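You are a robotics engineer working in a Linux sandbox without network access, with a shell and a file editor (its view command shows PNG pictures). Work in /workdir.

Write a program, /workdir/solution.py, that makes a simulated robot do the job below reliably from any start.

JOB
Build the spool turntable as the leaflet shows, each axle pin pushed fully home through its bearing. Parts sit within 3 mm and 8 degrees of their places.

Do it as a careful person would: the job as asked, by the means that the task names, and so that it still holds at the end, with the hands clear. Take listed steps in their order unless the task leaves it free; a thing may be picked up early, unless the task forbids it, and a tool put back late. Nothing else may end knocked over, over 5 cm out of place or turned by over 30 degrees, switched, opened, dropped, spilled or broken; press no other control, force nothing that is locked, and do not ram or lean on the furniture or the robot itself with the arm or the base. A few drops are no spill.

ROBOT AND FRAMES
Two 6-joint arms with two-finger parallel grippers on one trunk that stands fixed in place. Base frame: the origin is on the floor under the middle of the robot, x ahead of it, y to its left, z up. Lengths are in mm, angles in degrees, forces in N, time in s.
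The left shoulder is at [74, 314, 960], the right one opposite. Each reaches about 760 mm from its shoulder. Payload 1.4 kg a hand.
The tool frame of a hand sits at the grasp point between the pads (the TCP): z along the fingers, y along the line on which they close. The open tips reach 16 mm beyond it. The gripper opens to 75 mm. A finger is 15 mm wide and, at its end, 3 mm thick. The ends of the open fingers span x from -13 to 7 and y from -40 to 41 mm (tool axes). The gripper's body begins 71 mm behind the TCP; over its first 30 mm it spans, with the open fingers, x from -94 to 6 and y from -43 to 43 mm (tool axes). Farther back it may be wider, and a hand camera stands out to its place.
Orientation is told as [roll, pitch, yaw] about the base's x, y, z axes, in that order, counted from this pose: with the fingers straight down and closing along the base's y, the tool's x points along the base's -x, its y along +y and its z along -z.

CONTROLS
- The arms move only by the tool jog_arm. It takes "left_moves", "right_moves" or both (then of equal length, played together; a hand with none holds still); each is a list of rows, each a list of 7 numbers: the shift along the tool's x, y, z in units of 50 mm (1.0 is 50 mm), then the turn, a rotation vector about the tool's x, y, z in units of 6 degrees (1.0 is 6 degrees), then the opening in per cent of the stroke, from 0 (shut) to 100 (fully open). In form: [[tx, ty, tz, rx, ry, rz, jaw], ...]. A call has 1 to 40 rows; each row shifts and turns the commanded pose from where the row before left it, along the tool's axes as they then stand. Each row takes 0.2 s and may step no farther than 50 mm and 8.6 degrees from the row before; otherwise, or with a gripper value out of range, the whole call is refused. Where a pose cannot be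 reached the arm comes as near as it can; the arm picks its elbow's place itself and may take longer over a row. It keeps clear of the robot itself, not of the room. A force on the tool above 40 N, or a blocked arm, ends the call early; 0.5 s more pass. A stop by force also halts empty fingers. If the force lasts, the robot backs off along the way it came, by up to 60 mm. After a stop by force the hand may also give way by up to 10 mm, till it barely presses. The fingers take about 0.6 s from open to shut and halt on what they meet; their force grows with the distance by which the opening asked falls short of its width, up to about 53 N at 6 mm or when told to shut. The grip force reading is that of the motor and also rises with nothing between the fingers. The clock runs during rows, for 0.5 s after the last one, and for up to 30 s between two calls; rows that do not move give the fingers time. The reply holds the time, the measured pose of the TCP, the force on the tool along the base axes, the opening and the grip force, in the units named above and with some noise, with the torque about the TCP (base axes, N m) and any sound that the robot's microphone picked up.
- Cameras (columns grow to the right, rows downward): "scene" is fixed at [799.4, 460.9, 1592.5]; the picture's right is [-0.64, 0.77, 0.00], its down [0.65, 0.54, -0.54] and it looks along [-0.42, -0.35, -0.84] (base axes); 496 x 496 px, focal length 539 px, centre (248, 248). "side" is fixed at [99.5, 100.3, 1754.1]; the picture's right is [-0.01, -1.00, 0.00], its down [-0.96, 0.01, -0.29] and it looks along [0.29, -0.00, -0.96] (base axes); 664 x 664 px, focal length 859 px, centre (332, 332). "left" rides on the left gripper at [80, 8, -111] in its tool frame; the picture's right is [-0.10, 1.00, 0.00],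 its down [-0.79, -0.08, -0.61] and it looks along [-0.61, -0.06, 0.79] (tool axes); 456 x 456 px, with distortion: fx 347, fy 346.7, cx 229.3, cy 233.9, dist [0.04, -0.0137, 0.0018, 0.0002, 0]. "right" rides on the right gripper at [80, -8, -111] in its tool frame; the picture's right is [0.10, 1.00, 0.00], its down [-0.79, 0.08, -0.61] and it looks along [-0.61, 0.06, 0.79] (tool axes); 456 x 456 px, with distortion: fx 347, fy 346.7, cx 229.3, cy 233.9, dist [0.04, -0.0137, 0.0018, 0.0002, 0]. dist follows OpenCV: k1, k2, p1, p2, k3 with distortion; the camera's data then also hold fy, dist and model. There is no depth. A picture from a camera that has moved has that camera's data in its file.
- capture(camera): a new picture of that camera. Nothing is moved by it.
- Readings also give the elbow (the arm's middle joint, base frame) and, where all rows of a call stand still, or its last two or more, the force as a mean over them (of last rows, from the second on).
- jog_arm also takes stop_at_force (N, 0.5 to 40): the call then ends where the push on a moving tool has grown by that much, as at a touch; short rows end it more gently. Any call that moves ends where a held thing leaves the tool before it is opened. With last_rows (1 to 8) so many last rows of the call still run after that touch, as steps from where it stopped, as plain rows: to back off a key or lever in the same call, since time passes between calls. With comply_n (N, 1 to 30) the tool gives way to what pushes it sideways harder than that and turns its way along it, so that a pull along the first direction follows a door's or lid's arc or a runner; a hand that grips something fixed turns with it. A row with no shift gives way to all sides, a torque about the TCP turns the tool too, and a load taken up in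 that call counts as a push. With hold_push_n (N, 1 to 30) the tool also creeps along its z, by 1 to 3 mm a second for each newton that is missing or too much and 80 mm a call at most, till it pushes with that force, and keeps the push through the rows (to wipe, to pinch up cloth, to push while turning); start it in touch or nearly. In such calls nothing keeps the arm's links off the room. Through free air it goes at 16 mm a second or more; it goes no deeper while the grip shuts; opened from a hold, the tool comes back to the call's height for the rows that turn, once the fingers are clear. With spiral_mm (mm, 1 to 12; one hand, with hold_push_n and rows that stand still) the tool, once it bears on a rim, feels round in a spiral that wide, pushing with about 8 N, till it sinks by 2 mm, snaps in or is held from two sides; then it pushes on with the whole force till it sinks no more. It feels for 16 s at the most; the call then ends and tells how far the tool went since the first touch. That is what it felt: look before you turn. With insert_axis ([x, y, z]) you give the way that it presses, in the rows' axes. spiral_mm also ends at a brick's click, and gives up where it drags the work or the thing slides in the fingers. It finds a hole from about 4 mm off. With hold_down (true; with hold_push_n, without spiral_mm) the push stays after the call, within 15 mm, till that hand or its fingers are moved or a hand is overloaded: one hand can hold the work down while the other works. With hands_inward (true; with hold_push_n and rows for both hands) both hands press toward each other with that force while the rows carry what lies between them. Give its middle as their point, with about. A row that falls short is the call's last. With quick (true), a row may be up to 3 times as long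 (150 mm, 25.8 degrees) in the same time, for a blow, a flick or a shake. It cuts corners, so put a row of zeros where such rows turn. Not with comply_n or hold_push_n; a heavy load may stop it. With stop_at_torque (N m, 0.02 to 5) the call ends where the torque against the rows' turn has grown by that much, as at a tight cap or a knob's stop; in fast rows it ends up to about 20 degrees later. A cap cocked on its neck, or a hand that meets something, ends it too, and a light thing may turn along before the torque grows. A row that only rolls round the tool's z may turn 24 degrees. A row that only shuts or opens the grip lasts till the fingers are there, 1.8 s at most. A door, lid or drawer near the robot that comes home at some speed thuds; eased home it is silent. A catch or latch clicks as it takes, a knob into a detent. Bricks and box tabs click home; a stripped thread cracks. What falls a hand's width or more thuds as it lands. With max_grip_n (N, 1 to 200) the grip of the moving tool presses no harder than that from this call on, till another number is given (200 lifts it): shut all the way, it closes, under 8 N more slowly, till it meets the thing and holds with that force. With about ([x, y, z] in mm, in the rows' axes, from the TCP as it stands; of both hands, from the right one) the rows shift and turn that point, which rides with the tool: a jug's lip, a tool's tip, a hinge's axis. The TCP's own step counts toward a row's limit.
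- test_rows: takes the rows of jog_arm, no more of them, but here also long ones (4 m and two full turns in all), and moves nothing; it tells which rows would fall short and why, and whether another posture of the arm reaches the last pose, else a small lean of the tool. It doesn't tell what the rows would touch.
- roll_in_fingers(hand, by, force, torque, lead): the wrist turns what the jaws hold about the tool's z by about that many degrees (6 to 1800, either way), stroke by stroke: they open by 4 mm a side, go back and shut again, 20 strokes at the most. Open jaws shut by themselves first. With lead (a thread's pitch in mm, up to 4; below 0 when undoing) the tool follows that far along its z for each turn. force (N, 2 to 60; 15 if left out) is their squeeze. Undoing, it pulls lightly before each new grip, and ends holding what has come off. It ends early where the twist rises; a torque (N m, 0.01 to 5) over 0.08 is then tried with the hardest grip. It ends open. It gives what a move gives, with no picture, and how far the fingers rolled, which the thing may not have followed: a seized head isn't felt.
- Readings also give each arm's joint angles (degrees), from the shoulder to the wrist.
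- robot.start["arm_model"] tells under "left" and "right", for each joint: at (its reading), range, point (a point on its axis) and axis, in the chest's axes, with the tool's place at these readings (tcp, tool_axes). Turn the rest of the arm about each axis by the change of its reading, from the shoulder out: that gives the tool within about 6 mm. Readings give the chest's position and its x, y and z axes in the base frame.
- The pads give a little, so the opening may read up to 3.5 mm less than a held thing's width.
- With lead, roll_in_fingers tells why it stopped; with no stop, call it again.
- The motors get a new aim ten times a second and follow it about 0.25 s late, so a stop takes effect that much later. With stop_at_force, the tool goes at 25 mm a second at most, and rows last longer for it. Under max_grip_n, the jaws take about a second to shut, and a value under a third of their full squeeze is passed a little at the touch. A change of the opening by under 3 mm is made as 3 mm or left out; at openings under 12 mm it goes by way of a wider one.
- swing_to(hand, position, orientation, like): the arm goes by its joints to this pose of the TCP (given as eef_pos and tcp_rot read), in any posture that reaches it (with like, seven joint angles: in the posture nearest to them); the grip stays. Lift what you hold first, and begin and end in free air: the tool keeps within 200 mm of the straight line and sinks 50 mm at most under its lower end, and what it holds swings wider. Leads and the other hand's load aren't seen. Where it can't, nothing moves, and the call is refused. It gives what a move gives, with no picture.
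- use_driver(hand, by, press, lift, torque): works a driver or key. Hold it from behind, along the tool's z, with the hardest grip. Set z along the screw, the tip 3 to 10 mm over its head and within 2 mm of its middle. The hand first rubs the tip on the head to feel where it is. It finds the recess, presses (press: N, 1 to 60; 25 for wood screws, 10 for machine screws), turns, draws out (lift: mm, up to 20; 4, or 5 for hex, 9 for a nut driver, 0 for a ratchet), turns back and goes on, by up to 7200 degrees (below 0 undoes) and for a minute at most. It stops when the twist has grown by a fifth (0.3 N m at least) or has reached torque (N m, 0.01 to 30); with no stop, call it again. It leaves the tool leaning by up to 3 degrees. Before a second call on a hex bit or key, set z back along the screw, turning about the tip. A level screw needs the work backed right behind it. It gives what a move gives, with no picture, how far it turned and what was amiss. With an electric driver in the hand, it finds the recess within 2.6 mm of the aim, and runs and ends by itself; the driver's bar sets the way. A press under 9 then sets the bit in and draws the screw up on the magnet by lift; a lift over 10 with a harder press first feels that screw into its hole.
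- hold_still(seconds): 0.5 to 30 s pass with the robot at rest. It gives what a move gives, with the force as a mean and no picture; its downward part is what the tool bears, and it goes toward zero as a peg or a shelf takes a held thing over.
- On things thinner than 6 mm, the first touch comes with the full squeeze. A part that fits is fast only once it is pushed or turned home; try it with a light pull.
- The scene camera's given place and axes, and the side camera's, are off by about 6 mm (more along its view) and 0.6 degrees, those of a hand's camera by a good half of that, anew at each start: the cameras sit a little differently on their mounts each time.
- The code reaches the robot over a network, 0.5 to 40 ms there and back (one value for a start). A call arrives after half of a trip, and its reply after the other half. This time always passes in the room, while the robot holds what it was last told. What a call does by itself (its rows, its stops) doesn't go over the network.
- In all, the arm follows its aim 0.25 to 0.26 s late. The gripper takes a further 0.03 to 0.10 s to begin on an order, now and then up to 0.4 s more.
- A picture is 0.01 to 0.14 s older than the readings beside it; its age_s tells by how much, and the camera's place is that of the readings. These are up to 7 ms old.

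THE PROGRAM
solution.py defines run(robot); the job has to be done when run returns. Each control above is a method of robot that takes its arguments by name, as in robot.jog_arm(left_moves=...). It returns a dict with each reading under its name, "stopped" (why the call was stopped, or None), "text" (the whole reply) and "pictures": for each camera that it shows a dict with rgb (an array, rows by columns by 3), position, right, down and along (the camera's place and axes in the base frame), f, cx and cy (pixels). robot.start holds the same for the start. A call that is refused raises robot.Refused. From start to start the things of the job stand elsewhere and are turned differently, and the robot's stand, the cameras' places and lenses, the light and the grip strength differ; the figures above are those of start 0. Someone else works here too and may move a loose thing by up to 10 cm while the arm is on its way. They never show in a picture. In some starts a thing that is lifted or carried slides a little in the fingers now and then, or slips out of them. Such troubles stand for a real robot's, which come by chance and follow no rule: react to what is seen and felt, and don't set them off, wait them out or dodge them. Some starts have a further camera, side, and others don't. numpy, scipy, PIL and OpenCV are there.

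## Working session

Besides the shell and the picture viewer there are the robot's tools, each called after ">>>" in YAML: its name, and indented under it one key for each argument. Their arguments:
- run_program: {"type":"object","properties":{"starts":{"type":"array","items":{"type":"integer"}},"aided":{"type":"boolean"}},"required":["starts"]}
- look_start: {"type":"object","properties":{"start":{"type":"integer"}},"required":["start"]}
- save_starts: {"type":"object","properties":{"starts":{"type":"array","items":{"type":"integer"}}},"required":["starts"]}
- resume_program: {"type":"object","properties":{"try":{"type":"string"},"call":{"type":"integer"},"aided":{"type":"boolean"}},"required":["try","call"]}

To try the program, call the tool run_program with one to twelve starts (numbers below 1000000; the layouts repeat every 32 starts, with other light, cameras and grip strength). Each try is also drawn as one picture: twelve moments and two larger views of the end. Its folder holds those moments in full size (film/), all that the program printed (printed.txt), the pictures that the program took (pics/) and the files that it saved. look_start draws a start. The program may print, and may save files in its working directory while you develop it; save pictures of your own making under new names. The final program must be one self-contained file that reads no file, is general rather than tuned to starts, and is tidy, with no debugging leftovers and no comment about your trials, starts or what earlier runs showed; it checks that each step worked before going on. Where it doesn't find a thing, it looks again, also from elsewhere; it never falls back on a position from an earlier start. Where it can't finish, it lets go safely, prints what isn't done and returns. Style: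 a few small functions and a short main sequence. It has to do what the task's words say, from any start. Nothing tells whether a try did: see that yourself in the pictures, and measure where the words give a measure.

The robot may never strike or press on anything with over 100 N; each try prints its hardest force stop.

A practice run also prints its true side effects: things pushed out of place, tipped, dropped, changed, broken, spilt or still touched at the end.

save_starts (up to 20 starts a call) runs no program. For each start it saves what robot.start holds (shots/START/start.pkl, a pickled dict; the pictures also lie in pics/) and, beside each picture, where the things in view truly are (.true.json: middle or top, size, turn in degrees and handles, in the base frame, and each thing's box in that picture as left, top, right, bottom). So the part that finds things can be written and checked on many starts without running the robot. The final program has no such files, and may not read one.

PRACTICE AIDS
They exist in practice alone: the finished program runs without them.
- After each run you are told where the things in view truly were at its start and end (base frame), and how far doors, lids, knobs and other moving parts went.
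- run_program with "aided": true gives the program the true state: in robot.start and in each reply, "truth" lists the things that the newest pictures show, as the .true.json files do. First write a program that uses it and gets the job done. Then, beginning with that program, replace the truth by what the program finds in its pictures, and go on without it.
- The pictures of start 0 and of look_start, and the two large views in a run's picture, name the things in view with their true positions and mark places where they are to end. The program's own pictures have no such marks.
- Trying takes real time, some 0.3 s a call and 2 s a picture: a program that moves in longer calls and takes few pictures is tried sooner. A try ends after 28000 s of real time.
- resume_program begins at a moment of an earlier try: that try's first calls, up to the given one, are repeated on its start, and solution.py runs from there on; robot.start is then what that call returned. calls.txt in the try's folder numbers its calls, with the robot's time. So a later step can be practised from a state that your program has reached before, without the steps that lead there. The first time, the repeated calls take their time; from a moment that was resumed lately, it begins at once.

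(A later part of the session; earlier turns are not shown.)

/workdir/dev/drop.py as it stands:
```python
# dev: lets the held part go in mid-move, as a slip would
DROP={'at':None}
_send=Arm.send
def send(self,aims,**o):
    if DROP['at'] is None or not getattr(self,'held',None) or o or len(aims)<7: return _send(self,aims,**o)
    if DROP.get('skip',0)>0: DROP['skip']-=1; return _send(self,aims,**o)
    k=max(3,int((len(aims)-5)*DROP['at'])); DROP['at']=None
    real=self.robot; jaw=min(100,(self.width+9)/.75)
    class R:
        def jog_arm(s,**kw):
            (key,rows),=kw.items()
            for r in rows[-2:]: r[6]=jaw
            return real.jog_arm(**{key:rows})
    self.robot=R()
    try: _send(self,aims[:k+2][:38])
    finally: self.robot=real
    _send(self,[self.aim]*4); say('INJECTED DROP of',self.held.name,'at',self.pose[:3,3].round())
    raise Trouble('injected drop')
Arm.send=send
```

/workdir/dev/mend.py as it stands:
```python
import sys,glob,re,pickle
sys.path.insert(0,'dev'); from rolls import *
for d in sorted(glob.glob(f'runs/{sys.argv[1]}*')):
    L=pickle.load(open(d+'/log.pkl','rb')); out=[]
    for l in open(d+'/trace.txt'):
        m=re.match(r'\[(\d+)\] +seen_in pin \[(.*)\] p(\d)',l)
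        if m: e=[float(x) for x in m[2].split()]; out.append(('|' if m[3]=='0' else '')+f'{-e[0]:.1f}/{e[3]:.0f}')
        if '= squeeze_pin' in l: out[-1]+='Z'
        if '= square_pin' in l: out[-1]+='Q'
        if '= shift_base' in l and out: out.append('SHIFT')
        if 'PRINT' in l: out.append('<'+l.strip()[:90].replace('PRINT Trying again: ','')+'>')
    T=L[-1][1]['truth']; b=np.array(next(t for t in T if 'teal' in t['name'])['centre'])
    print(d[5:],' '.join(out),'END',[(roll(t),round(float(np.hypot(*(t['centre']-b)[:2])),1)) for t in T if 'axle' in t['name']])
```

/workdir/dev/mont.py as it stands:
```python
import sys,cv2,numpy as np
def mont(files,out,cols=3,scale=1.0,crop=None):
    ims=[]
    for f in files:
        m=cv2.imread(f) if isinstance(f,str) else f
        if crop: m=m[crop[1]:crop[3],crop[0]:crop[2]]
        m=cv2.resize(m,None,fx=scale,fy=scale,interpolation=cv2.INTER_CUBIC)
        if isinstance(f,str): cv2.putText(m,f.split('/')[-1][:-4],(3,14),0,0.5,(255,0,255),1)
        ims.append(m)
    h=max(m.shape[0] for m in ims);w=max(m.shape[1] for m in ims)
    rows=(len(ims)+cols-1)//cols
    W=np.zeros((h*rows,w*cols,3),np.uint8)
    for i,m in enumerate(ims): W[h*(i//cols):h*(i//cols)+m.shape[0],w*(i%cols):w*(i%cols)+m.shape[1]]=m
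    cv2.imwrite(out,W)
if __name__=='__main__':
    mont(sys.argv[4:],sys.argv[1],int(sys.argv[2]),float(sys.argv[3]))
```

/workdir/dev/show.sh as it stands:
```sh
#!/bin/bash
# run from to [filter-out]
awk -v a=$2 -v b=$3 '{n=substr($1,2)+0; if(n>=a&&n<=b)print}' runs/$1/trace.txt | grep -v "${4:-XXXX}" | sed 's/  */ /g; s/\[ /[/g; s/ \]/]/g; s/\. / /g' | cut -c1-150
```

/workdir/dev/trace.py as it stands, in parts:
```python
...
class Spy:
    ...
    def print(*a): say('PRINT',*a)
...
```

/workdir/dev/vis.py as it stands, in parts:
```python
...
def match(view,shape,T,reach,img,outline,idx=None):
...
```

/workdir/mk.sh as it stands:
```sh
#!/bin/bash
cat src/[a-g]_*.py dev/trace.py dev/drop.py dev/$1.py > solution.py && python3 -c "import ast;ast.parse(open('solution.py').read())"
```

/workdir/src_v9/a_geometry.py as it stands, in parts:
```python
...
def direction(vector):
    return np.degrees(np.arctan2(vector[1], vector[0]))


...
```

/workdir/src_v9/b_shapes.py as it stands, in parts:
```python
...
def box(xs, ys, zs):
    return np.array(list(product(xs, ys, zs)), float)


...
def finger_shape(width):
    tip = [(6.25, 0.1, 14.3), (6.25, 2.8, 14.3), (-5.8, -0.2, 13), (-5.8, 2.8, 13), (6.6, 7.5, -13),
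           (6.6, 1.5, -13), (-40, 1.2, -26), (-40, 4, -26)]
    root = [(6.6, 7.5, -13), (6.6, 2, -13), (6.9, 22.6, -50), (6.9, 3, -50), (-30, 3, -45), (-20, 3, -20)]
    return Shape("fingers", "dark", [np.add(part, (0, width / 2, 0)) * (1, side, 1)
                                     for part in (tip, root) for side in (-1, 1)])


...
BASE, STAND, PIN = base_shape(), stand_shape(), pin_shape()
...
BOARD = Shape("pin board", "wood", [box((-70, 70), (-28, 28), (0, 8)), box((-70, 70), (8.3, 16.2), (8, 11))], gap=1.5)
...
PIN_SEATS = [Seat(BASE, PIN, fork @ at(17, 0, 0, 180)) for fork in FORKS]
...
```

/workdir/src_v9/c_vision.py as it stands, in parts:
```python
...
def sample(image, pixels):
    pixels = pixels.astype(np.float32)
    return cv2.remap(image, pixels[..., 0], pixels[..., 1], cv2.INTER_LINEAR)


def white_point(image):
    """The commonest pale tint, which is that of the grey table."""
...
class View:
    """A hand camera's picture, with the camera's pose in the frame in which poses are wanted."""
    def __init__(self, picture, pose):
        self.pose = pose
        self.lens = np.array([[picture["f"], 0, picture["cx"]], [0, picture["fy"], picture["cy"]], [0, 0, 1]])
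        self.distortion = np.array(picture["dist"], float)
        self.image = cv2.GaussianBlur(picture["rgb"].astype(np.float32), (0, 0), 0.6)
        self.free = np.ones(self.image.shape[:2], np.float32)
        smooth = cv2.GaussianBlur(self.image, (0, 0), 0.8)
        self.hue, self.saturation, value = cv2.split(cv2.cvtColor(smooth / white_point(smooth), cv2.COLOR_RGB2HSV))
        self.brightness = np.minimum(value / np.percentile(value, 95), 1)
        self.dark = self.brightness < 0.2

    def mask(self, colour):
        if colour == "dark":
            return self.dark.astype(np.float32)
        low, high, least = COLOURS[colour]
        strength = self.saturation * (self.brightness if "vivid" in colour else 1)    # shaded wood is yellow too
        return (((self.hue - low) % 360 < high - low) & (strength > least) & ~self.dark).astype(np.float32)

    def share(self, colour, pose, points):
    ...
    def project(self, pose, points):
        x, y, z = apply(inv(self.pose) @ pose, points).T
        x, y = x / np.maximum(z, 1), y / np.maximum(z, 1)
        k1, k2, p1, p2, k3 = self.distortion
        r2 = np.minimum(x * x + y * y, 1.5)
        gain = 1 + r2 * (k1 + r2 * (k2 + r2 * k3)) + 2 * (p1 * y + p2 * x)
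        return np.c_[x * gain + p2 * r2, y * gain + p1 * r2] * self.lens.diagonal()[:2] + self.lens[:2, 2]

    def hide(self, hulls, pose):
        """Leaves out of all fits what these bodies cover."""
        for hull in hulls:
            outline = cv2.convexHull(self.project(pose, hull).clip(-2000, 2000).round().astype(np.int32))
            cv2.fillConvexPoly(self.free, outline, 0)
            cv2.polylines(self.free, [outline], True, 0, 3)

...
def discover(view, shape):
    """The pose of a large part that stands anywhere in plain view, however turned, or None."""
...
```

```bash
cd /workdir; cat > dev/w3.py <<'E'
# brightness of the table beside the holders in each start's first left picture
exec(open('dev/dv.py').read())
import os
from PIL import Image
R={}
for f in glob.glob('runs/*/pics/000_left.png')+glob.glob('shots/*/pics/000_left.png'):
    k=f.split('/')[1].split('start')[-1]
    if k in R or not k.isdigit(): continue
    im=np.array(Image.open(f).convert('RGB')).astype(np.float32); top=im[:200]
    hsv=cv2.cvtColor(top/white_point(cv2.GaussianBlur(im,(0,0),1)),cv2.COLOR_RGB2HSV)
    g=top.max(2)[hsv[...,1]<.06]
    R[k]=(np.percentile(g,80) if len(g)>100 else 0,im.mean(),(top.min(2)>=250).mean())
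S=sorted(R.items(),key=lambda r:-r[1][0]); print(len(S))
print([(k,int(v[0]),int(v[1]),round(float(v[2]),2)) for k,v in S[:22]]); print([(k,int(v[0]),int(v[1])) for k,v in S[-10:]])
E
python3 dev/w3.py
```

```text
133
[('3799', 221, 148, 0.0), ('3790', 213, 142, 0.0), ('3758', 211, 139, 0.0), ('29', 211, 114, 0.0), ('9', 209, 134, 0.0), ('18', 197, 133, 0.0), ('3558', 196, 125, 0.0), ('3', 195, 134, 0.0), ('28', 192, 116, 0.0), ('3717', 191, 132, 0.0), ('3831', 191, 128, 0.0), ('3560', 190, 123, 0.0), ('10', 190, 122, 0.0), ('16', 189, 130, 0.0), ('3686', 188, 106, 0.0), ('3670', 186, 128, 0.0), ('3443', 186, 123, 0.0), ('5008', 186, 126, 0.0), ('5011', 186, 130, 0.0), ('3542', 185, 123, 0.0), ('3608', 185, 92, 0.0), ('24', 185, 120, 0.0)]
[('1', 141, 90), ('3552', 140, 99), ('3642', 140, 85), ('5000', 139, 91), ('3530', 138, 90), ('3658', 136, 87), ('3450', 136, 94), ('5005', 133, 90), ('27', 125, 63), ('5016', 120, 79)]
```

```bash
cd /workdir; cat dev/sub.py; python3 - <<'E'
import re
p='src/c_vision.py'; s=open(p).read()
s=s.replace('''        self.dark = self.brightness < 0.2
''','''        self.dark, self.bleached = self.brightness < 0.2, smooth[..., :2].min(2) > 252
''')
s=s.replace('''        return (((self.hue - low) % 360 < high - low) & (strength > least) & ~self.dark).astype(np.float32)
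''','''        tinted = ((self.hue - low) % 360 < high - low) & (strength > least) & ~self.dark
        return (tinted | self.bleached if colour == "wood" else tinted).astype(np.float32)    # glare whitens wood
''')
open(p,'w').write(s)
E
cat > dev/w4.py <<'E'
# redo the holders' discovery on logged survey pictures
exec(open('dev/dv.py').read())
import re,os
from multiprocessing import Pool
def one(d):
    L=pickle.load(open(d+'/log.pkl','rb')); F={f[0]:f for f in pickle.load(open(d+'/fits.pkl','rb'))}; out=[]
    for l in open(d+'/trace.txt'):
        m=re.match(r'\[(\d+)\] +discover (bearing stand|pin board) (.*)',l)
        if not m or int(m[1])>19: continue
        n=int(m[1]); _,vp,tool,w,items=F[n]
        v=View(L[n][1]['pictures']['left'],vp); v.free[365:]=0; v.hide(finger_shape(round(w)).hulls,tool)
        S=STAND if 'stand' in m[2] else BOARD; P=discover(v,S); old=None if m[3]=='None' else np.array(m[3].strip('[]').split(),float)
        out.append((d[5:],n,S.name,old is not None,P is not None,None if P is None or old is None else round(float(norm(P[:3,3]-old[:3])),1),None if P is None else np.r_[P[:3,3],direction(P[:3,0])].round()))
    return out
if __name__=='__main__':
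    ds=[d for a in sys.argv[1:] for d in sorted(glob.glob(f'runs/{a}*')) if os.path.exists(d+'/fits.pkl')]
    R=sum(Pool(2).map(one,ds),[])
    print(len(R),'both',sum(r[3] and r[4] for r in R),'neither',sum(not r[3] and not r[4] for r in R))
    for r in R:
        if r[3]!=r[4] or (r[5] or 0)>6: print(r)
E
time OMP_NUM_THREADS=1 timeout 570 python3 dev/w4.py 036 035 033 032 027
```

```text
def sub(p,*pairs):
    s=open(p).read()
    for a,b in pairs:
        assert s.count(a)==1,(p,a,s.count(a))
        s=s.replace(a,b)
    open(p,'w').write(s)
def between(p,a,b,new):
    s=open(p).read(); i=s.index(a); j=s.index(b,i) if b else len(s)
    open(p,'w').write(s[:i]+new+s[j:])
111 both 76 neither 29
('036_start3786', 6, 'pin board', True, True, 8.6, array([ 412.,  111.,  729., -117.]))
('036_start3790', 6, 'bearing stand', False, True, None, array([522.,  43., 724., -72.]))
('036_start3790', 6, 'pin board', True, True, 26.0, array([347., 148., 724., -76.]))
('036_start3799', 8, 'bearing stand', False, True, None, array([458., 345., 733., -66.]))
('036_start3799', 14, 'pin board', False, True, None, array([ 310.,  320.,  723., -107.]))
('036_start3799', 16, 'bearing stand', False, True, None, array([459., 353., 733., -66.]))
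('036_start3803', 6, 'bearing stand', True, True, 8.0, array([581., 191., 728., -96.]))
('036_start3831', 14, 'pin board', True, True, 17.0, array([ 296.,  313.,  716., -107.]))
('035_start3750', 8, 'bearing stand', True, True, 16.4, array([529., 239., 725., -98.]))
('035_start3750', 8, 'pin board', True, True, 15.9, array([360., 138., 717., -77.]))
('035_start3758', 6, 'bearing stand', True, True, 33.4, array([524.,  42., 724., -73.]))
('035_start3758', 6, 'pin board', True, True, 18.9, array([348., 148., 725., -76.]))
('035_start3767', 14, 'pin board', True, True, 11.5, array([ 302.,  313.,  717., -107.]))
('033_start3681', 6, 'bearing stand', True, True, 9.9, array([ 563.,  161.,  732., -101.]))
('033_start3686', 6, 'bearing stand', True, True, 17.5, array([529., 241., 726., -98.]))
('033_start3686', 6, 'pin board', True, True, 14.9, array([361., 139., 717., -77.]))
('033_start3693', 6, 'bearing stand', True, False, None, None)
('032_start3629', 6, 'pin board', True, True, 16.1, array([373., 190., 733., -93.]))
('032_start3658', 6, 'bearing stand', True, False, None, None)
('027_start3525', 6, 'pin board', True, True, 9.1, array([ 446.,  178.,  730., -109.]))
('027_start3530', 6, 'bearing stand', True, True, 10.4, array([ 560.,   97.,  731., -115.]))
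('027_start3535', 6, 'pin board', True, True, 17.5, array([ 464.,  217.,  729., -113.]))
('027_start3535', 10, 'bearing stand', True, True, 6.1, array([577., 266., 733., -89.]))
('027_start3547', 6, 'bearing stand', True, True, 12.2, array([582., 193., 728., -96.]))
('027_start3548', 6, 'pin board', True, True, 18.5, array([462., 110., 730., -88.]))
real	0m25.697s
user	0m44.061s
sys	0m3.231s
```

```bash
cd /workdir; cat > /tmp/b.py <<'E'
exec(open('dev/dv.py').read())
rows=[]
for d,n in (('runs/033_start3693',6),('runs/032_start3658',6),('runs/036_start3799',8)):
    L=pickle.load(open(d+'/log.pkl','rb')); F={f[0]:f for f in pickle.load(open(d+'/fits.pkl','rb'))}
    _,vp,tool,w,items=F[n]; p=L[n][1]['pictures']['left']
    v=View(p,vp); v.free[365:]=0; v.hide(finger_shape(round(w)).hulls,tool)
    new=v.mask('wood'); a=discover(v,STAND); v.bleached=v.bleached&False; b=discover(v,STAND)
    print(d,a is not None,b is not None)
    rows.append(np.vstack([p['rgb'][:365,:,::-1],(np.dstack([v.mask('wood'),v.mask('wood'),new])*255*v.free[...,None]).astype(np.uint8)[:365]]))
cv2.imwrite('/tmp/w.png',np.hstack(rows))
E
python3 /tmp/b.py
```

```text
runs/033_start3693 False False
runs/032_start3658 False False
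runs/036_start3799 True False
```

View /tmp/w.png

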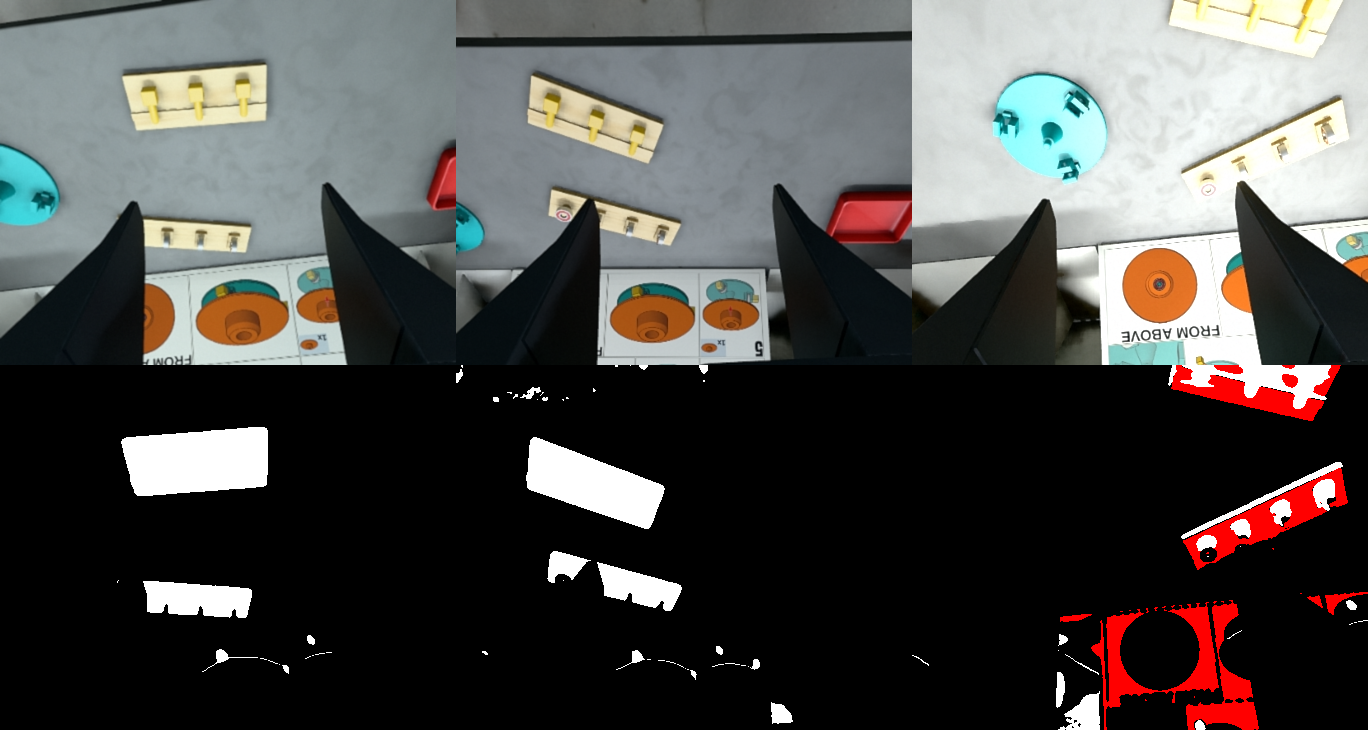

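```bash
cd /workdir; ./mk.sh m1; cat dev/rolls.py; cat dev/rolls2.py; python3 - <<'E'
import pickle
L=pickle.load(open('/workdir/runs/036_start3786/log.pkl','rb'))
for t in L[-1][1]['truth']:
    if 'axle' in t['name'] or 'platter' in t['name']: print(t)
E
```

```text
# roll of seated pins (from the true bounding heights) along a run
import sys,pickle,glob,re,numpy as np
def roll(t):
    dev=np.radians(abs(t['tilt']-90)); lo,hi=t['foot_top_z']
    k=((hi-lo)-35*np.sin(dev))/14
    return 0 if k<=1 else int(round(np.degrees(np.arcsin(min(1,k*k-1)))/2))
def pins(rep):
    T=rep.get('truth') or []; b=[t for t in T if 'teal' in t['name']]
    if not b: return {}
    c=np.array(b[0]['centre']); out={}
    for t in T:
        d=(np.array(t['centre'])-c)[:2]
        if 'axle' in t['name'] and 48<np.hypot(*d)<60 and t['centre'][2]<752:
            out[int(round((np.degrees(np.arctan2(d[1],d[0]))-b[0]['yaw']+150)/120))%3]=roll(t)
    return out
if __name__=='__main__':
  for d in sorted(sum((glob.glob(f'runs/{a}*') for a in sys.argv[1:]),[])):
    L=pickle.load(open(d+'/log.pkl','rb'))
    ev={}
    for l in open(d+'/trace.txt'):
        m=re.match(r'\[(\d+)\] (?:=+ (\w+)| +(letgo \w+))',l)
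        if m: ev[int(m[1])]=(m[2] or m[3])
    st={}; cur=''; out=[]
    for n,(tag,rep,c) in enumerate(L):
        cur=ev.get(n-1,cur)
        if tag!='jog_arm': continue
        for k,r in pins(rep).items():
            if k not in st or abs(r-st[k])>9: out.append(f'{n}:{cur[:9]}:p{k}={r}'); st[k]=r
    print(d[5:],' '.join(out),'END',pins(L[-1][1]))
import sys,pickle,glob,re,numpy as np
sys.path.insert(0,'dev'); from rolls import *
from collections import Counter
C={}
for d in sorted(sum((glob.glob(f'runs/{a}*') for a in sys.argv[1:]),[])):
    try: L=pickle.load(open(d+'/log.pkl','rb'))
    except Exception: continue
    marks={}
    for l in open(d+'/trace.txt'):
        m=re.match(r'\[(\d+)\] == (\w+)',l)
        if m: marks[m[2]]=int(m[1])
    if 'fit_platter' not in marks: continue
    def state(a,b):
        s={}
        for tag,rep,c in L[a:b]:
            for k,r in pins(rep).items(): s.setdefault(k,[]).append(r)
        return {k:np.median(v[-3:]) for k,v in s.items()}
    a=state(marks['fit_bearing']-8,marks['fit_bearing']+8); b=state(marks['fit_platter']-3,marks['fit_platter']+10); c=state(len(L)-8,len(L))
    for k in range(3):
        if k in a and k in b and k in c: C.setdefault('all',[]).append((a[k],b[k],c[k]))
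A=np.array(C['all']); print(len(A))
sq=A<=8
print('square after pins',sq[:,0].mean(),'before platter',sq[:,1].mean(),'end',sq[:,2].mean())
print('bearing step keeps',sq[sq[:,0],1].mean(),'platter keeps',sq[sq[:,1],2].mean(),sq[:,1].sum(),'platter restores',sq[~sq[:,1],2].mean())
print(Counter(A[:,2]).most_common())
print(sorted(map(tuple,A[sq[:,1]][:,1:].astype(int).tolist())))
{'name': 'yellow axle pin', 'centre': [436.0, -111.0, 747.0], 'size': [14.0, 14.0, 35.0], 'yaw': -11.0, 'tilt': 93, 'foot_top_z': [738.0, 756.0]}
{'name': 'yellow axle pin', 'centre': [404.0, -25.0, 746.0], 'size': [14.0, 14.0, 35.0], 'yaw': -128.0, 'tilt': 93, 'foot_top_z': [737.0, 756.0]}
{'name': 'yellow axle pin', 'centre': [495.0, -40.0, 746.0], 'size': [14.0, 14.0, 35.0], 'yaw': 109.0, 'tilt': 93, 'foot_top_z': [737.0, 756.0]}
{'name': 'orange spool platter', 'centre': [445.0, -59.0, 774.0], 'size': [140.0, 140.0, 33.0], 'yaw': -68.0, 'tilt': 0, 'foot_top_z': [757.0, 791.0]}
```

>>> run_program:
  starts: [3799,29,9,18,27,5016]
  aided: true

```text
start 3799: the program ran to its end; ended at 2092 s after 910 calls; force stops 0; side effects: none; picture: runs/038_start3799/film.png
truly, at the start (base frame, mm): teal turntable base middle [401.0, 114.0, 748.0], turned 158.0 degrees; skate bearing middle [438.0, 407.0, 750.0], turned -124.0 degrees; yellow axle pin middle [327.0, 367.0, 745.0], turned -109.0 degrees; skate bearing middle [455.0, 365.0, 750.0], turned -124.0 degrees; yellow axle pin middle [312.0, 324.0, 745.0], turned -109.0 degrees; skate bearing middle [472.0, 322.0, 750.0], turned -125.0 degrees; yellow axle pin middle [297.0, 280.0, 745.0], turned -109.0 degrees; skate bearing middle [489.0, 281.0, 751.0], turned -68.0 degrees; orange spool platter middle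 [392.0, -134.0, 746.0], turned -65.0 degrees; pin board middle [311.0, 324.0, 736.0], turned -109.0 degrees; bearing stand middle [463.0, 344.0, 741.0], turned -68.0 degrees; turntable leaflet middle [679.0, 335.0, 863.0], turned -90.0 degrees; red scrap tray middle [460.0, 670.0, 741.0], turned -90.0 degrees
truly, at the end (base frame, mm): teal turntable base middle [401.0, 97.0, 748.0], turned -64.0 degrees; skate bearing middle [363.0, 124.0, 746.0], turned 56.0 degrees; yellow axle pin middle [356.0, 128.0, 746.0], turned -121.0 degrees; skate bearing middle [443.0, 117.0, 747.0], turned 123.0 degrees; yellow axle pin middle [451.0, 121.0, 746.0], turned 113.0 degrees; skate bearing middle [398.0, 52.0, 746.0], turned 176.0 degrees; yellow axle pin middle [397.0, 44.0, 746.0], turned -6.0 degrees; skate bearing middle [488.0, 281.0, 751.0], turned -68.0 degrees; orange spool platter middle [392.0, -134.0, 746.0], turned -65.0 degrees; pin board middle [311.0, 324.0, 736.0], turned -109.0 degrees; bearing stand middle [463.0, 344.0, 741.0], turned -68.0 degrees; red scrap tray middle [460.0, 670.0, 741.0], turned -90.0 degrees; turntable leaflet middle [679.0, 335.0, 863.0], turned -90.0 degrees

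start 29: the program ran to its end; ended at 884 s after 409 calls; force stops 0; side effects: none; picture: runs/038_start29/film.png
truly, at the start (base frame, mm): teal turntable base middle [503.0, 59.0, 748.0], turned -11.0 degrees; skate bearing middle [509.0, 369.0, 750.0], turned -130.0 degrees; yellow axle pin middle [420.0, 279.0, 745.0], turned -112.0 degrees; skate bearing middle [521.0, 325.0, 750.0], turned -131.0 degrees; yellow axle pin middle [403.0, 237.0, 745.0], turned -112.0 degrees; skate bearing middle [534.0, 281.0, 750.0], turned -131.0 degrees; yellow axle pin middle [386.0, 194.0, 745.0], turned -112.0 degrees; skate bearing middle [546.0, 238.0, 751.0], turned -74.0 degrees; orange spool platter middle [422.0, -161.0, 746.0], turned -30.0 degrees; red scrap tray middle [510.0, 620.0, 741.0], turned -90.0 degrees; blue silicone sock middle [470.0, 750.0, 744.0], turned -90.0 degrees; knurled collar middle [400.0, 800.0, 736.0], turned -90.0 degrees; orange cooling duct middle [560.0, 760.0, 748.0], turned -90.0 degrees; pin board middle [402.0, 237.0, 736.0], turned -112.0 degrees; bearing stand middle [527.0, 304.0, 741.0], turned -74.0 degrees
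truly, at the end (base frame, mm): teal turntable base middle [441.0, 43.0, 748.0], turned 176.0 degrees; skate bearing middle [438.0, -3.0, 747.0], turned 171.0 degrees; yellow axle pin middle [437.0, -10.0, 747.0], turned -4.0 degrees; skate bearing middle [404.0, 68.0, 747.0], turned -124.0 degrees; yellow axle pin middle [398.0, 73.0, 747.0], turned -125.0 degrees; skate bearing middle [483.0, 63.0, 746.0], turned 117.0 degrees; yellow axle pin middle [489.0, 66.0, 747.0], turned 116.0 degrees; skate bearing middle [441.0, 43.0, 761.0], turned -104.0 degrees; orange spool platter middle [441.0, 42.0, 774.0], turned -11.0 degrees; pin board middle [402.0, 237.0, 736.0], turned -112.0 degrees; bearing stand middle [526.0, 305.0, 741.0], turned -75.0 degrees; red scrap tray middle [510.0, 620.0, 741.0], turned -90.0 degrees

start 9: the program ran to its end; ended at 933 s after 429 calls; force stops 0; side effects: none; picture: runs/038_start9/film.png
truly, at the start (base frame, mm): teal turntable base middle [390.0, 62.0, 748.0], turned -154.0 degrees; skate bearing middle [529.0, 175.0, 750.0], turned -144.0 degrees; yellow axle pin middle [398.0, 295.0, 745.0], turned -108.0 degrees; skate bearing middle [530.0, 129.0, 750.0], turned -145.0 degrees; yellow axle pin middle [384.0, 251.0, 745.0], turned -108.0 degrees; skate bearing middle [531.0, 83.0, 750.0], turned -145.0 degrees; yellow axle pin middle [369.0, 207.0, 745.0], turned -108.0 degrees; skate bearing middle [533.0, 39.0, 751.0], turned -88.0 degrees; orange spool platter middle [500.0, -159.0, 746.0], turned 149.0 degrees; pin board middle [383.0, 251.0, 736.0], turned -108.0 degrees; bearing stand middle [531.0, 107.0, 741.0], turned -88.0 degrees; red scrap tray middle [510.0, 570.0, 741.0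], turned -90.0 degrees
truly, at the end (base frame, mm): teal turntable base middle [417.0, -13.0, 748.0], turned -74.0 degrees; skate bearing middle [461.0, 0.0, 746.0], turned 106.0 degrees; yellow axle pin middle [468.0, 1.0, 746.0], turned 104.0 degrees; skate bearing middle [384.0, 19.0, 746.0], turned -133.0 degrees; yellow axle pin middle [379.0, 24.0, 747.0], turned -137.0 degrees; skate bearing middle [406.0, -57.0, 746.0], turned -14.0 degrees; yellow axle pin middle [404.0, -64.0, 747.0], turned -15.0 degrees; skate bearing middle [417.0, -13.0, 761.0], turned -99.0 degrees; orange spool platter middle [416.0, -13.0, 774.0], turned 172.0 degrees; pin board middle [383.0, 251.0, 736.0], turned -108.0 degrees; red scrap tray middle [510.0, 570.0, 741.0], turned -90.0 degrees; blue silicone sock middle [470.0, 700.0, 744.0], turned -90.0 degrees; bearing stand middle [530.0, 108.0, 741.0], turned -89.0 degrees

start 18: the program crashed; ended at 702 s after 307 calls; force stops 0; side effects: none; picture: runs/038_start18/film.png
truly, at the start (base frame, mm): teal turntable base middle [423.0, 21.0, 748.0], turned 99.0 degrees; skate bearing middle [482.0, 324.0, 750.0], turned -142.0 degrees; yellow axle pin middle [358.0, 286.0, 745.0], turned -92.0 degrees; skate bearing middle [484.0, 279.0, 750.0], turned -143.0 degrees; yellow axle pin middle [356.0, 240.0, 745.0], turned -92.0 degrees; skate bearing middle [487.0, 233.0, 750.0], turned -143.0 degrees; yellow axle pin middle [354.0, 194.0, 745.0], turned -92.0 degrees; skate bearing middle [489.0, 189.0, 751.0], turned -87.0 degrees; orange spool platter middle [462.0, -200.0, 746.0], turned -156.0 degrees; pin board middle [356.0, 240.0, 736.0], turned -92.0 degrees; bearing stand middle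 [486.0, 257.0, 741.0], turned -87.0 degrees; turntable leaflet middle [729.0, 235.0, 863.0], turned -90.0 degrees; red scrap tray middle [510.0, 570.0, 741.0], turned -90.0 degrees
truly, at the end (base frame, mm): teal turntable base middle [422.0, 20.0, 748.0], turned 49.0 degrees; skate bearing middle [-16.0, 206.0, 49.0], turned -92.0 degrees; yellow axle pin middle [358.0, 286.0, 745.0], turned -92.0 degrees; skate bearing middle [465.0, 35.0, 747.0], turned -74.0 degrees; yellow axle pin middle [356.0, 240.0, 745.0], turned -92.0 degrees; skate bearing middle [387.0, 49.0, 746.0], turned 49.0 degrees; yellow axle pin middle [354.0, 194.0, 745.0], turned -92.0 degrees; skate bearing middle [489.0, 189.0, 751.0], turned -87.0 degrees; orange spool platter middle [462.0, -200.0, 746.0], turned -156.0 degrees; bearing stand middle [485.0, 257.0, 741.0], turned -87.0 degrees; pin board middle [356.0, 240.0, 736.0], turned -92.0 degrees; turntable leaflet middle [729.0, 235.0, 863.0], turned -90.0 degrees; red scrap tray middle [510.0, 570.0, 741.0], turned -90.0 degrees
Traceback (most recent call last):
  File "solution.py", line 1496, in run
    _run(robot)
    ~~~~^^^^^^^
  File "solution.py", line 1347, in run
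    if not attempt(step, left, right):
           ~~~~~~~^^^^^^^^^^^^^^^^^^^
  File "solution.py", line 1392, in g
    try: r=f(*a,**k)
           ~^^^^^^^^
  File "solution.py", line 1336, in attempt
    step(left, right)
    ~~~~^^^^^^^^^^^^^
  File "solution.py", line 1129, in fit_wheels
    fit_wheel(left, right)
    ~~~~~~~~~^^^^^^^^^^^^^
  File "solution.py", line 1107, in fit_wheel
    fetch(left, WHEEL)
    ~~~~~^^^^^^^^^^^^^
  File "solution.py", line 1392, in g
    try: r=f(*a,**k)
           ~^^^^^^^^
  File "solution.py", line 1078, in fetch
    return recover(left, part)
  File "solution.py", line 1392, in g
    try: r=f(*a,**k)
           ~^^^^^^^^
  File "solution.py", line 1048, in recover
    shape = find_stray(left, part, start)
  File "solution.py", line 1467, in find_stray
    _fs(*a)
    ~~~^^^^
  File "solution.py", line 1464, in _fs
    if len(HUNTS)>=2: raise RuntimeError('dev: hunts used up')
                      ^^^^^^^^^^^^^^^^^^^^^^^^^^^^^^^^^^^^^^^^
RuntimeError: dev: hunts used up

start 27: the program ran to its end; ended at 703 s after 316 calls; force stops 0; side effects: none; picture: runs/038_start27/film.png
truly, at the start (base frame, mm): teal turntable base middle [447.0, -74.0, 748.0], turned -106.0 degrees; skate bearing middle [590.0, 264.0, 750.0], turned -150.0 degrees; yellow axle pin middle [453.0, 210.0, 745.0], turned -76.0 degrees; skate bearing middle [586.0, 218.0, 750.0], turned -151.0 degrees; yellow axle pin middle [464.0, 165.0, 745.0], turned -76.0 degrees; skate bearing middle [582.0, 172.0, 750.0], turned -152.0 degrees; yellow axle pin middle [475.0, 121.0, 745.0], turned -76.0 degrees; skate bearing middle [578.0, 129.0, 751.0], turned -95.0 degrees; orange spool platter middle [541.0, -279.0, 746.0],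 turned 70.0 degrees; knurled collar middle [450.0, 700.0, 736.0], turned -90.0 degrees; red scrap tray middle [560.0, 520.0, 741.0], turned -90.0 degrees; blue silicone sock middle [520.0, 650.0, 744.0], turned -90.0 degrees; pin board middle [464.0, 165.0, 736.0], turned -76.0 degrees
truly, at the end (base frame, mm): teal turntable base middle [457.0, -19.0, 748.0], turned 173.0 degrees; skate bearing middle [451.0, -64.0, 746.0], turned 173.0 degrees; yellow axle pin middle [450.0, -71.0, 747.0], turned -7.0 degrees; skate bearing middle [420.0, 9.0, 746.0], turned -127.0 degrees; yellow axle pin middle [415.0, 14.0, 747.0], turned -128.0 degrees; skate bearing middle [499.0, -1.0, 746.0], turned 113.0 degrees; yellow axle pin middle [506.0, 2.0, 747.0], turned 112.0 degrees; skate bearing middle [456.0, -18.0, 761.0], turned -115.0 degrees; orange spool platter middle [456.0, -18.0, 774.0], turned 103.0 degrees; pin board middle [464.0, 165.0, 736.0], turned -76.0 degrees; red scrap tray middle [560.0, 520.0, 741.0], turned -90.0 degrees; bearing stand middle [582.0, 196.0, 741.0], turned -96.0 degrees; blue silicone sock middle [520.0, 650.0, 744.0], turned -90.0 degrees

start 5016: the program ran to its end; ended at 901 s after 410 calls; force stops 0; side effects: none; picture: runs/038_start5016/film.png
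truly, at the start (base frame, mm): teal turntable base middle [418.0, 76.0, 748.0], turned -103.0 degrees; skate bearing middle [556.0, 368.0, 750.0], turned -155.0 degrees; yellow axle pin middle [443.0, 311.0, 745.0], turned -108.0 degrees; skate bearing middle [549.0, 322.0, 750.0], turned -156.0 degrees; yellow axle pin middle [428.0, 267.0, 745.0], turned -108.0 degrees; skate bearing middle [541.0, 277.0, 750.0], turned -156.0 degrees; yellow axle pin middle [414.0, 223.0, 745.0], turned -108.0 degrees; skate bearing middle [534.0, 234.0, 751.0], turned -99.0 degrees; orange spool platter middle [453.0, -127.0, 746.0], turned -75.0 degrees; pin board middle [428.0, 267.0, 736.0], turned -108.0 degrees; red scrap tray middle [510.0, 620.0, 741.0], turned -90.0 degrees; blue silicone sock middle [470.0, 750.0, 744.0], turned -90.0 degrees
truly, at the end (base frame, mm): teal turntable base middle [419.0, 69.0, 748.0], turned 175.0 degrees; skate bearing middle [381.0, 95.0, 746.0], turned 55.0 degrees; yellow axle pin middle [414.0, 16.0, 747.0], turned -4.0 degrees; skate bearing middle [415.0, 24.0, 746.0], turned 175.0 degrees; yellow axle pin middle [375.0, 99.0, 747.0], turned -125.0 degrees; skate bearing middle [460.0, 88.0, 746.0], turned -65.0 degrees; yellow axle pin middle [467.0, 91.0, 747.0], turned 115.0 degrees; skate bearing middle [419.0, 69.0, 761.0], turned -126.0 degrees; orange spool platter middle [418.0, 69.0, 774.0], turned -51.0 degrees; pin board middle [428.0, 267.0, 736.0], turned -108.0 degrees; bearing stand middle [545.0, 301.0, 741.0], turned -100.0 degrees; red scrap tray middle [510.0, 620.0, 741.0], turned -90.0 degrees
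```

```bash
cd /workdir; python3 dev/mend.py 038 2>&1 | cut -c1-900; grep -n "PRINT\|STOPPED\|TROUBLE" runs/038_start18/trace.txt | head -8 | cut -c1-200; grep -n "== " runs/038_start3799/trace.txt
```

```text
038_start18 <[77] stopped in row 8 (left hand): the held thing left the tool; the c> <[197] the upright bearing that fell is not to be seen.> <[298] the upright bearing that fell is not to be seen.> END [(0, 273.6), (0, 229.7), (0, 186.8)]
038_start27 |3.0/-2Z 1.6/5Z 1.7/4Z |-0.0/-5 0.5/-1 0.4/3 END [(8, 52.5), (8, 53.4), (8, 53.3)]
038_start29 |2.3/12Z 1.9/25Z 3.4/-12Z |1.2/12Z 1.2/15Z 1.0/-11Z |0.9/9Q 0.8/16Q 0.2/-11Q |1.0/-3 0.7/-1 0.5/2 END [(0, 53.2), (1, 52.4), (8, 53.2)]
038_start3799 |1.1/8Z 1.8/-21Z 0.9/-3Z |0.6/22Q 0.1/-10Q 0.3/-3 |1.2/-3 <[367] the pin is not in its seat.> SHIFT 2.4/15 <[386] the pin has dropped into a seat of the base.> |1.0/24Z 1.1/15Z 1.3/-14Z |1.1/16Z 0.6/16Q 0.7/-13Q <[473] the pin is not in its seat.> SHIFT |1.0/16 <[491] the pin has dropped into a seat of the base.> |0.8/14Z 2.0/-1Z -0.0/-12Q |0.9/15Q 0.2/-5 <[549] the pin is not in its seat.> SHIFT 1.4/-3 <[567] the pin has dropped into a seat of the base.> |1.2/-4Z 0.0/-11Q 0.9/-1Z <[615] the pin is not in its seat.> SHIFT <[706] the left hand did not get into line with the pin.> |1.7/-16 <[710] the pin has dropped into a seat of the base.> |1.2/-12Z 1.3/12Z 2.1/-1Z |1.1/-12Z 0.5/10Q 0.6/-0 |0.4/-12Q 0.8/-3 -0.1/1 |0.7/4 0.8/-3 <[822] the pin is not in its seat.> SHIFT <[882] the left hand did not get into line with the pin.> 2.8/-16 <[886] the pin has dropped into a seat of
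038_start5016 |1.6/-33Z 1.0/4Z 2.6/-6Z |0.8/16Q 0.5/7Q 0.6/-5Q |1.8/8Z 0.9/10Q 0.9/-8Q |0.2/9Q 0.8/3 1.0/2 |0.7/2 0.8/3 1.0/2 END [(8, 53.2), (3, 53.3), (0, 52.8)]
038_start9 |2.4/5Z 1.1/-18Z 1.6/-3Z |0.9/16Z 0.5/-16Q 0.8/-5 |0.4/15Q 0.3/-1 0.9/-5 |1.1/1 0.4/-1 0.8/-5 END [(15, 52.9), (8, 53.0), (0, 52.6)]
84:[77]    STOPPED jog_arm stopped in row 8 (left hand): the held thing left the tool; the commanded pose is now the measured one
85:[77] TROUBLE in fetch : stopped in row 8 (left hand): the held thing left the tool; the commanded pose is now the measured one
86:[77] PRINT Trying again: stopped in row 8 (left hand): the held thing left the tool; the commanded pose is now the measured one.
199:[197] TROUBLE in find_stray : the upright bearing that fell is not to be seen
200:[197] PRINT Trying again: the upright bearing that fell is not to be seen.
292:[298] TROUBLE in find_stray : the upright bearing that fell is not to be seen
293:[298] PRINT Trying again: the upright bearing that fell is not to be seen.
2:[0] == fit_wheels 0
113:[107] == fit_pins 227
```

```bash
cd /workdir; dev/show.sh 038_start18 64 90 "nudge"; python3 - <<'E'
import pickle,numpy as np
L=pickle.load(open('/workdir/runs/038_start18/log.pkl','rb'))
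for n in range(72,90):
    tag,r,k=L[n]
    T=[(t['centre'],t['tilt']) for t in r.get('truth') or [] if 'skate' in t['name']]
    print(n,tag,r.get('clock'),r.get('left_eef_pos'),r.get('left_gripper_width'),len(k.get('left_moves',[])) if k else '',T if tag=='cap' else '', (r['text'][r['text'].find('sound'):][:60] if 'sound' in r['text'] else ''))
E
echo; dev/show.sh 038_start3799 345 392 "nudge" | head -70
```

```text
[65] held upright bearing q0.73/0.73 [-0.5 -0 -18 -0 15 -0.] w 6.2
[65] track base q0.79 [418.3 10.9 732.9 -0.1 -0 23.7] moved [-0.3 -0.4 0 -0.1 -0 -0.1]
[65] miss [-0.1 0.4 0.1 -0 0 0.1]
[65] letgo upright bearing [1.6, 0.0, 0.3]
[66] grip left 22 -> 22.4 0.0
[68] track base q0.75 [418.7 11.2 733.3 -0 -0 23.8] moved [0.5 0.2 0.4 -0 -0 0.2]
[68] seen_in upright bearing [0 -0 -0.1 1.2 -0 -0.4] p q0.94
[68] = fetch ['left', 'upright bearing']
[69] grip left 25 -> 25.4 0.1
[71] track bearing stand q0.70 [495.6 262.1 731.8 2 0.9 -82.2] moved [-2.7 7.7 -0.8 2 0.9 0.1]
[73] track bearing stand q0.68 [491.9 258.8 732.6 0.2 -0.2 -82.6] moved [1.3 -0.6 0.1 0.2 -0.2 -0.3]
[75] track bearing stand q0.67 [491.7 258.7 732.6 0.2 -0.2 -82.7] moved [0.2 -0.1 0.3 0.2 -0.2 -0.2]
[75] steered [-0.1 0.7 0.6 0.3 0.1 0.1] lean 15 j3 101
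[76] grip left 0 -> 6.2 57.9
[77] STOPPED jog_arm stopped in row 8 (left hand): the held thing left the tool; the commanded pose is now the measured one
[77] TROUBLE in fetch : stopped in row 8 (left hand): the held thing left the tool; the commanded pose is now the measured one
[77] PRINT Trying again: stopped in row 8 (left hand): the held thing left the tool; the commanded pose is now the measured one.
[78] grip left 0 -> 0.0 41.7
[78] = fetch ['left', 'upright bearing']
[78] = recover ['left', 'upright bearing']
[79] grip left 75 -> 74.8 0.0
[81] track base q0.78 [414.4 12.6 735.3 -1.3 3.5 23.3] moved [-3.4 2.9 2 -1.3 3.5 -0.5]
[81] seen_in upright bearing None p q0.27
[83] track bearing stand q0.72 [488.3 262.9 736.7 2.3 1.2 -82.8] moved [-4.4 -2.7 4.3 2.3 1.2 -0.2]
[83] seen_in upright bearing None p q0.24
[83] seen_in upright bearing None p q0.26
[83] seen_in upright bearing None p q0.37
[85] track bearing stand q0.76 [483.3 263.9 732.6 -1.2 1 -83.] moved [-3.6 -1 -2.3 -1.2 1 -0.1]
[85] seen_in upright bearing None p q0.15
[85] seen_in upright bearing None p q0.23
[85] seen_in upright bearing None p q0.22
[87] track bearing stand q0.68 [489.7 256.9 735.4 2.5 -1.1 -82.6] moved [5.9 3.4 1.4 2.5 -1.1 0.4]
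[87] seen_in upright bearing None p q0.28
[87] seen_in upright bearing None p q0.27
[87] seen_in upright bearing None p q0.29
[89] track bearing stand q0.73 [488 263 734.1 -0.7 0.2 -83.1] moved [-4.3 3.3 0.6 -0.7 0.2 -0.5]
[89] strays [481 327 730.] 0 []
72 jog_arm 162.6 [478.5, 326.3, 778.3] 25.4 12  
73 cap None None None 0 [([482.0, 325.0, 750.0], 90), ([465.0, 35.0, 747.0], 89), ([387.0, 49.0, 746.0], 90), ([489.0, 189.0, 751.0], 0)] 
74 jog_arm 165.8 [478.9, 326.4, 770.0] 25.4 10  
75 cap None None None 0 [([482.0, 325.0, 750.0], 90), ([465.0, 35.0, 747.0], 89), ([387.0, 49.0, 746.0], 90), ([489.0, 189.0, 751.0], 0)] 
76 jog_arm 168.5 [479.2, 326.5, 770.3] 6.2 7  
77 jog_arm 170.6 [480.6, 327.2, 831.7] 0.0 11  
78 jog_arm 172.5 [480.9, 327.1, 831.8] 0.0 7  
79 jog_arm 174.2 [480.9, 327.0, 831.7] 74.8 3  
80 jog_arm 177.7 [374.0, 47.2, 831.3] 74.8 15  
81 cap None None None 0 [([-16.0, 206.0, 49.0], 180), ([465.0, 35.0, 747.0], 89), ([387.0, 49.0, 746.0], 90), ([489.0, 189.0, 751.0], 0)] 
82 jog_arm 182.0 [434.2, 263.9, 832.0] 74.8 13  
83 cap None None None 0 [([-16.0, 206.0, 49.0], 180), ([465.0, 35.0, 747.0], 89), ([387.0, 49.0, 746.0], 90), ([489.0, 189.0, 751.0], 0)] 
84 jog_arm 185.7 [440.0, 296.9, 833.9] 74.8 12  
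85 cap None None None 0 [([-16.0, 206.0, 49.0], 180), ([465.0, 35.0, 747.0], 89), ([387.0, 49.0, 746.0], 90), ([489.0, 189.0, 751.0], 0)] 
86 jog_arm 190.7 [435.9, 234.1, 832.6] 74.8 19  
87 cap None None None 0 [([-16.0, 206.0, 49.0], 180), ([465.0, 35.0, 747.0], 89), ([387.0, 49.0, 746.0], 90), ([489.0, 189.0, 751.0], 0)] 
88 jog_arm 194.2 [425.7, 323.7, 833.0] 74.8 11  
89 cap None None None 0 [([-16.0, 206.0, 49.0], 180), ([465.0, 35.0, 747.0], 89), ([387.0, 49.0, 746.0], 90), ([489.0, 189.0, 751.0], 0)] 

[346] track base q0.77 [402.2 87.7 734.5 0.2 0.4 -90.5] moved [-3.4 5.1 -1.1 0.2 0.4 0.3]
[347] track base q0.77 [401.8 87.2 734.7 -0 -0 -90.5] moved [-0 -0.1 -0.1 -0 -0 0.]
[347] seen_in pin [-0.1 -0 -0 -10.4 -0.2 0.] p1 q0.74
[347] = square_pin ['left', '']
[348] grip left 26 -> 25.8 0.0
[350] track base q0.75 [407.6 86.3 733.1 1.4 0.5 -89.9] moved [0.9 5.7 -1.6 1.4 0.5 0.6]
[352] track base q0.76 [404.2 83.7 734.8 0.2 -0.1 -90.6] moved [1.8 -1 0.1 0.2 -0.1 -0.7]
[355] track base q0.74 [404.4 84.4 735 -0.1 -0.1 -90.5] moved [-0.6 0.4 0 -0.1 -0.1 0.1]
[355] steered [0.2 0.5 1.1 -0 0.1 -1.] lean 15 j3 94
[356] grip left 0 -> 13.8 4.8
[357] grip left 26 -> 25.8 0.0
[360] track base q0.79 [405.2 87.5 734.9 0.5 0.2 -91.2] moved [-3.1 0.7 0 0.5 0.1 -0.7]
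[361] track base q0.78 [404.3 87.4 734.5 0 0 -91.2] moved [-0.1 -0.1 -0.1 0 0 0.]
[361] seen_in pin [-0.3 0 0.1 -2.6 -0.1 -0.1] p2 q0.78
[363] track base q0.76 [397.6 81 735.5 -0.8 -1.4 -90.5] moved [6.4 -6.6 1 -0.8 -1.4 0.7]
[364] track base q0.76 [398.8 83.3 736.7 0.1 -0 -90.5] moved [-0 -0 0 0.1 -0 0.]
[364] seen_in pin [-1.2 0.5 -0.3 -2.8 -0.3 -0.5] p0 q0.84
[366] track base q0.77 [399.8 88.5 735.5 -1.3 0.9 -90.6] moved [-5.1 1.1 -1.2 -1.3 0.9 -0.1]
[367] track base q0.77 [401.9 87.1 734.9 -0 0 -90.6] moved [-0.1 -0.1 -0 -0 0 0.]
[367] seen_in pin None p1 q0.76
[367] PRINT Trying again: the pin is not in its seat.
[368] = shift_base ['left', array([0., 0., 0.]), np.float64(119.0)]
[369] grip left 34 -> 33.8 0.0
[371] track base q0.75 [400.1 88.4 735.1 -0.1 0.1 -90.7] moved [-1.3 -1.8 0.2 -0.1 0.1 -0.2]
[373] track base q0.76 [400.6 87.8 734.6 -0.1 0.1 -90.7] moved [0.4 0.3 -0.6 -0.1 0.1 0.]
[376] track base q0.76 [401.4 88.3 734.8 0 0.1 -90.6] moved [-0.5 0.7 0.3 0 0.1 0.2]
[376] steered [-0.4 -1.5 -1.8 -0 -0 -1.5] lean 15 j3 104
[377] grip left 0 -> 6.5 47.3
[380] grip left 34 -> 33.5 0.1
[382] track base q0.75 [403.5 85.7 735.4 -1.3 -1.5 27.8] moved [0.4 -2.8 -1.5 -1.1 -1.5 -0.1]
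[383] = fetch ['left', 'pin']
[383] = recover ['left', 'pin']
[384] grip left 75 -> 75.0 0.1
[386] track base q0.75 [396.8 88 737.4 -0 2.1 28.3] moved [-2.3 3.1 2.1 -0 2.1 0.5]
[386] seen_in pin [-2.4 -0.1 0.1 15.2 -0.7 0.3] p1 q0.74
[386] TROUBLE in recover : the pin has dropped into a seat of the base
[386] PRINT Trying again: the pin has dropped into a seat of the base.
[388] track base q0.78 [400.2 90.6 733.9 1.1 -0.6 28.] moved [0.6 0.7 -4.6 1.1 -0.6 -0.3]
[389] track base q0.78 [400 88.6 734.5 0 0 28.] moved [-0.1 0.1 -0 0 0 0.]
[389] seen_in pin [-1 -0.2 -0.1 23.7 -0.2 0.3] p0 q0.65
[389] = squeeze_pin ['left', '', np.float64(1.0)]
[390] grip left 50 -> 50.0 0.0
[392] track base q0.76 [399.8 87 734.5 0.1 -0 27.9] moved [-1 -1.3 0 0.1 -0 -0.1]
```

```bash
cd /workdir; grep -n "seen_in pin None" runs/038_start3799/trace.txt | head; cat > /tmp/b.py <<'E'
exec(open('dev/dv.py').read())
import re
d='runs/038_start3799'; rows=[]
L=pickle.load(open(d+'/log.pkl','rb')); F={f[0]:f for f in pickle.load(open(d+'/fits.pkl','rb'))}
ev=[(int(m[1]),int(m[2])) for l in open(d+'/trace.txt') for m in [re.match(r'\[(\d+)\] +seen_in pin None p(\d)',l)] if m]
for n,k in ev[:4]:
    _,vp,tool,w,items=F[n]; p=L[n][1]['pictures']['left']
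    v=View(p,vp); T=items[0][1]@PIN_SEATS[k].pose
    px=v.project(T,box(*[(-3,0,3)]*3)); c=px.mean(0).astype(int)
    print(n,np.median(sample(v.image,px[None])[0],0).round(),np.percentile(sample(v.hue,px[None]),[10,50,90]),np.percentile(sample(v.saturation,px[None]),[10,50,90]))
    sl=np.s_[max(0,c[1]-60):max(0,c[1]-60)+120,c[0]-60:c[0]+60]
    rows.append(cv2.resize(np.vstack([p['rgb'][sl][...,::-1],(np.dstack([v.mask('yellow')]*2+[np.maximum(v.mask('yellow'),v.bleached)])*255).astype(np.uint8)[sl]]),None,fx=2.5,fy=2.5))
cv2.imwrite('/tmp/w.png',np.hstack(rows))
E
python3 /tmp/b.py
```

```text
130:[125]   seen_in pin None p0 q0.21
131:[125]   seen_in pin None p1 q0.35
132:[125]   seen_in pin None p2 q0.24
209:[195]   seen_in pin None p0 q0.30
210:[195]   seen_in pin None p2 q0.18
277:[258]   seen_in pin None p2 q0.35
395:[367]   seen_in pin None p1 q0.76
502:[473]   seen_in pin None p0 q0.80
581:[549]   seen_in pin None p2 q0.80
650:[615]   seen_in pin None p0 q0.76
125 [198. 252. 251.] [181.57 182.64 220.78] [0.02 0.21 0.43]
125 [ 4. 68. 63.] [174.63 177.94 182.11] [0.82 0.94 0.97]
125 [221. 226. 224.] [ 76.73 220.52 314.6 ] [0. 0. 0.]
195 [ 2. 62. 59.] [177.61 178.35 180.48] [0.92 0.95 0.98]
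```

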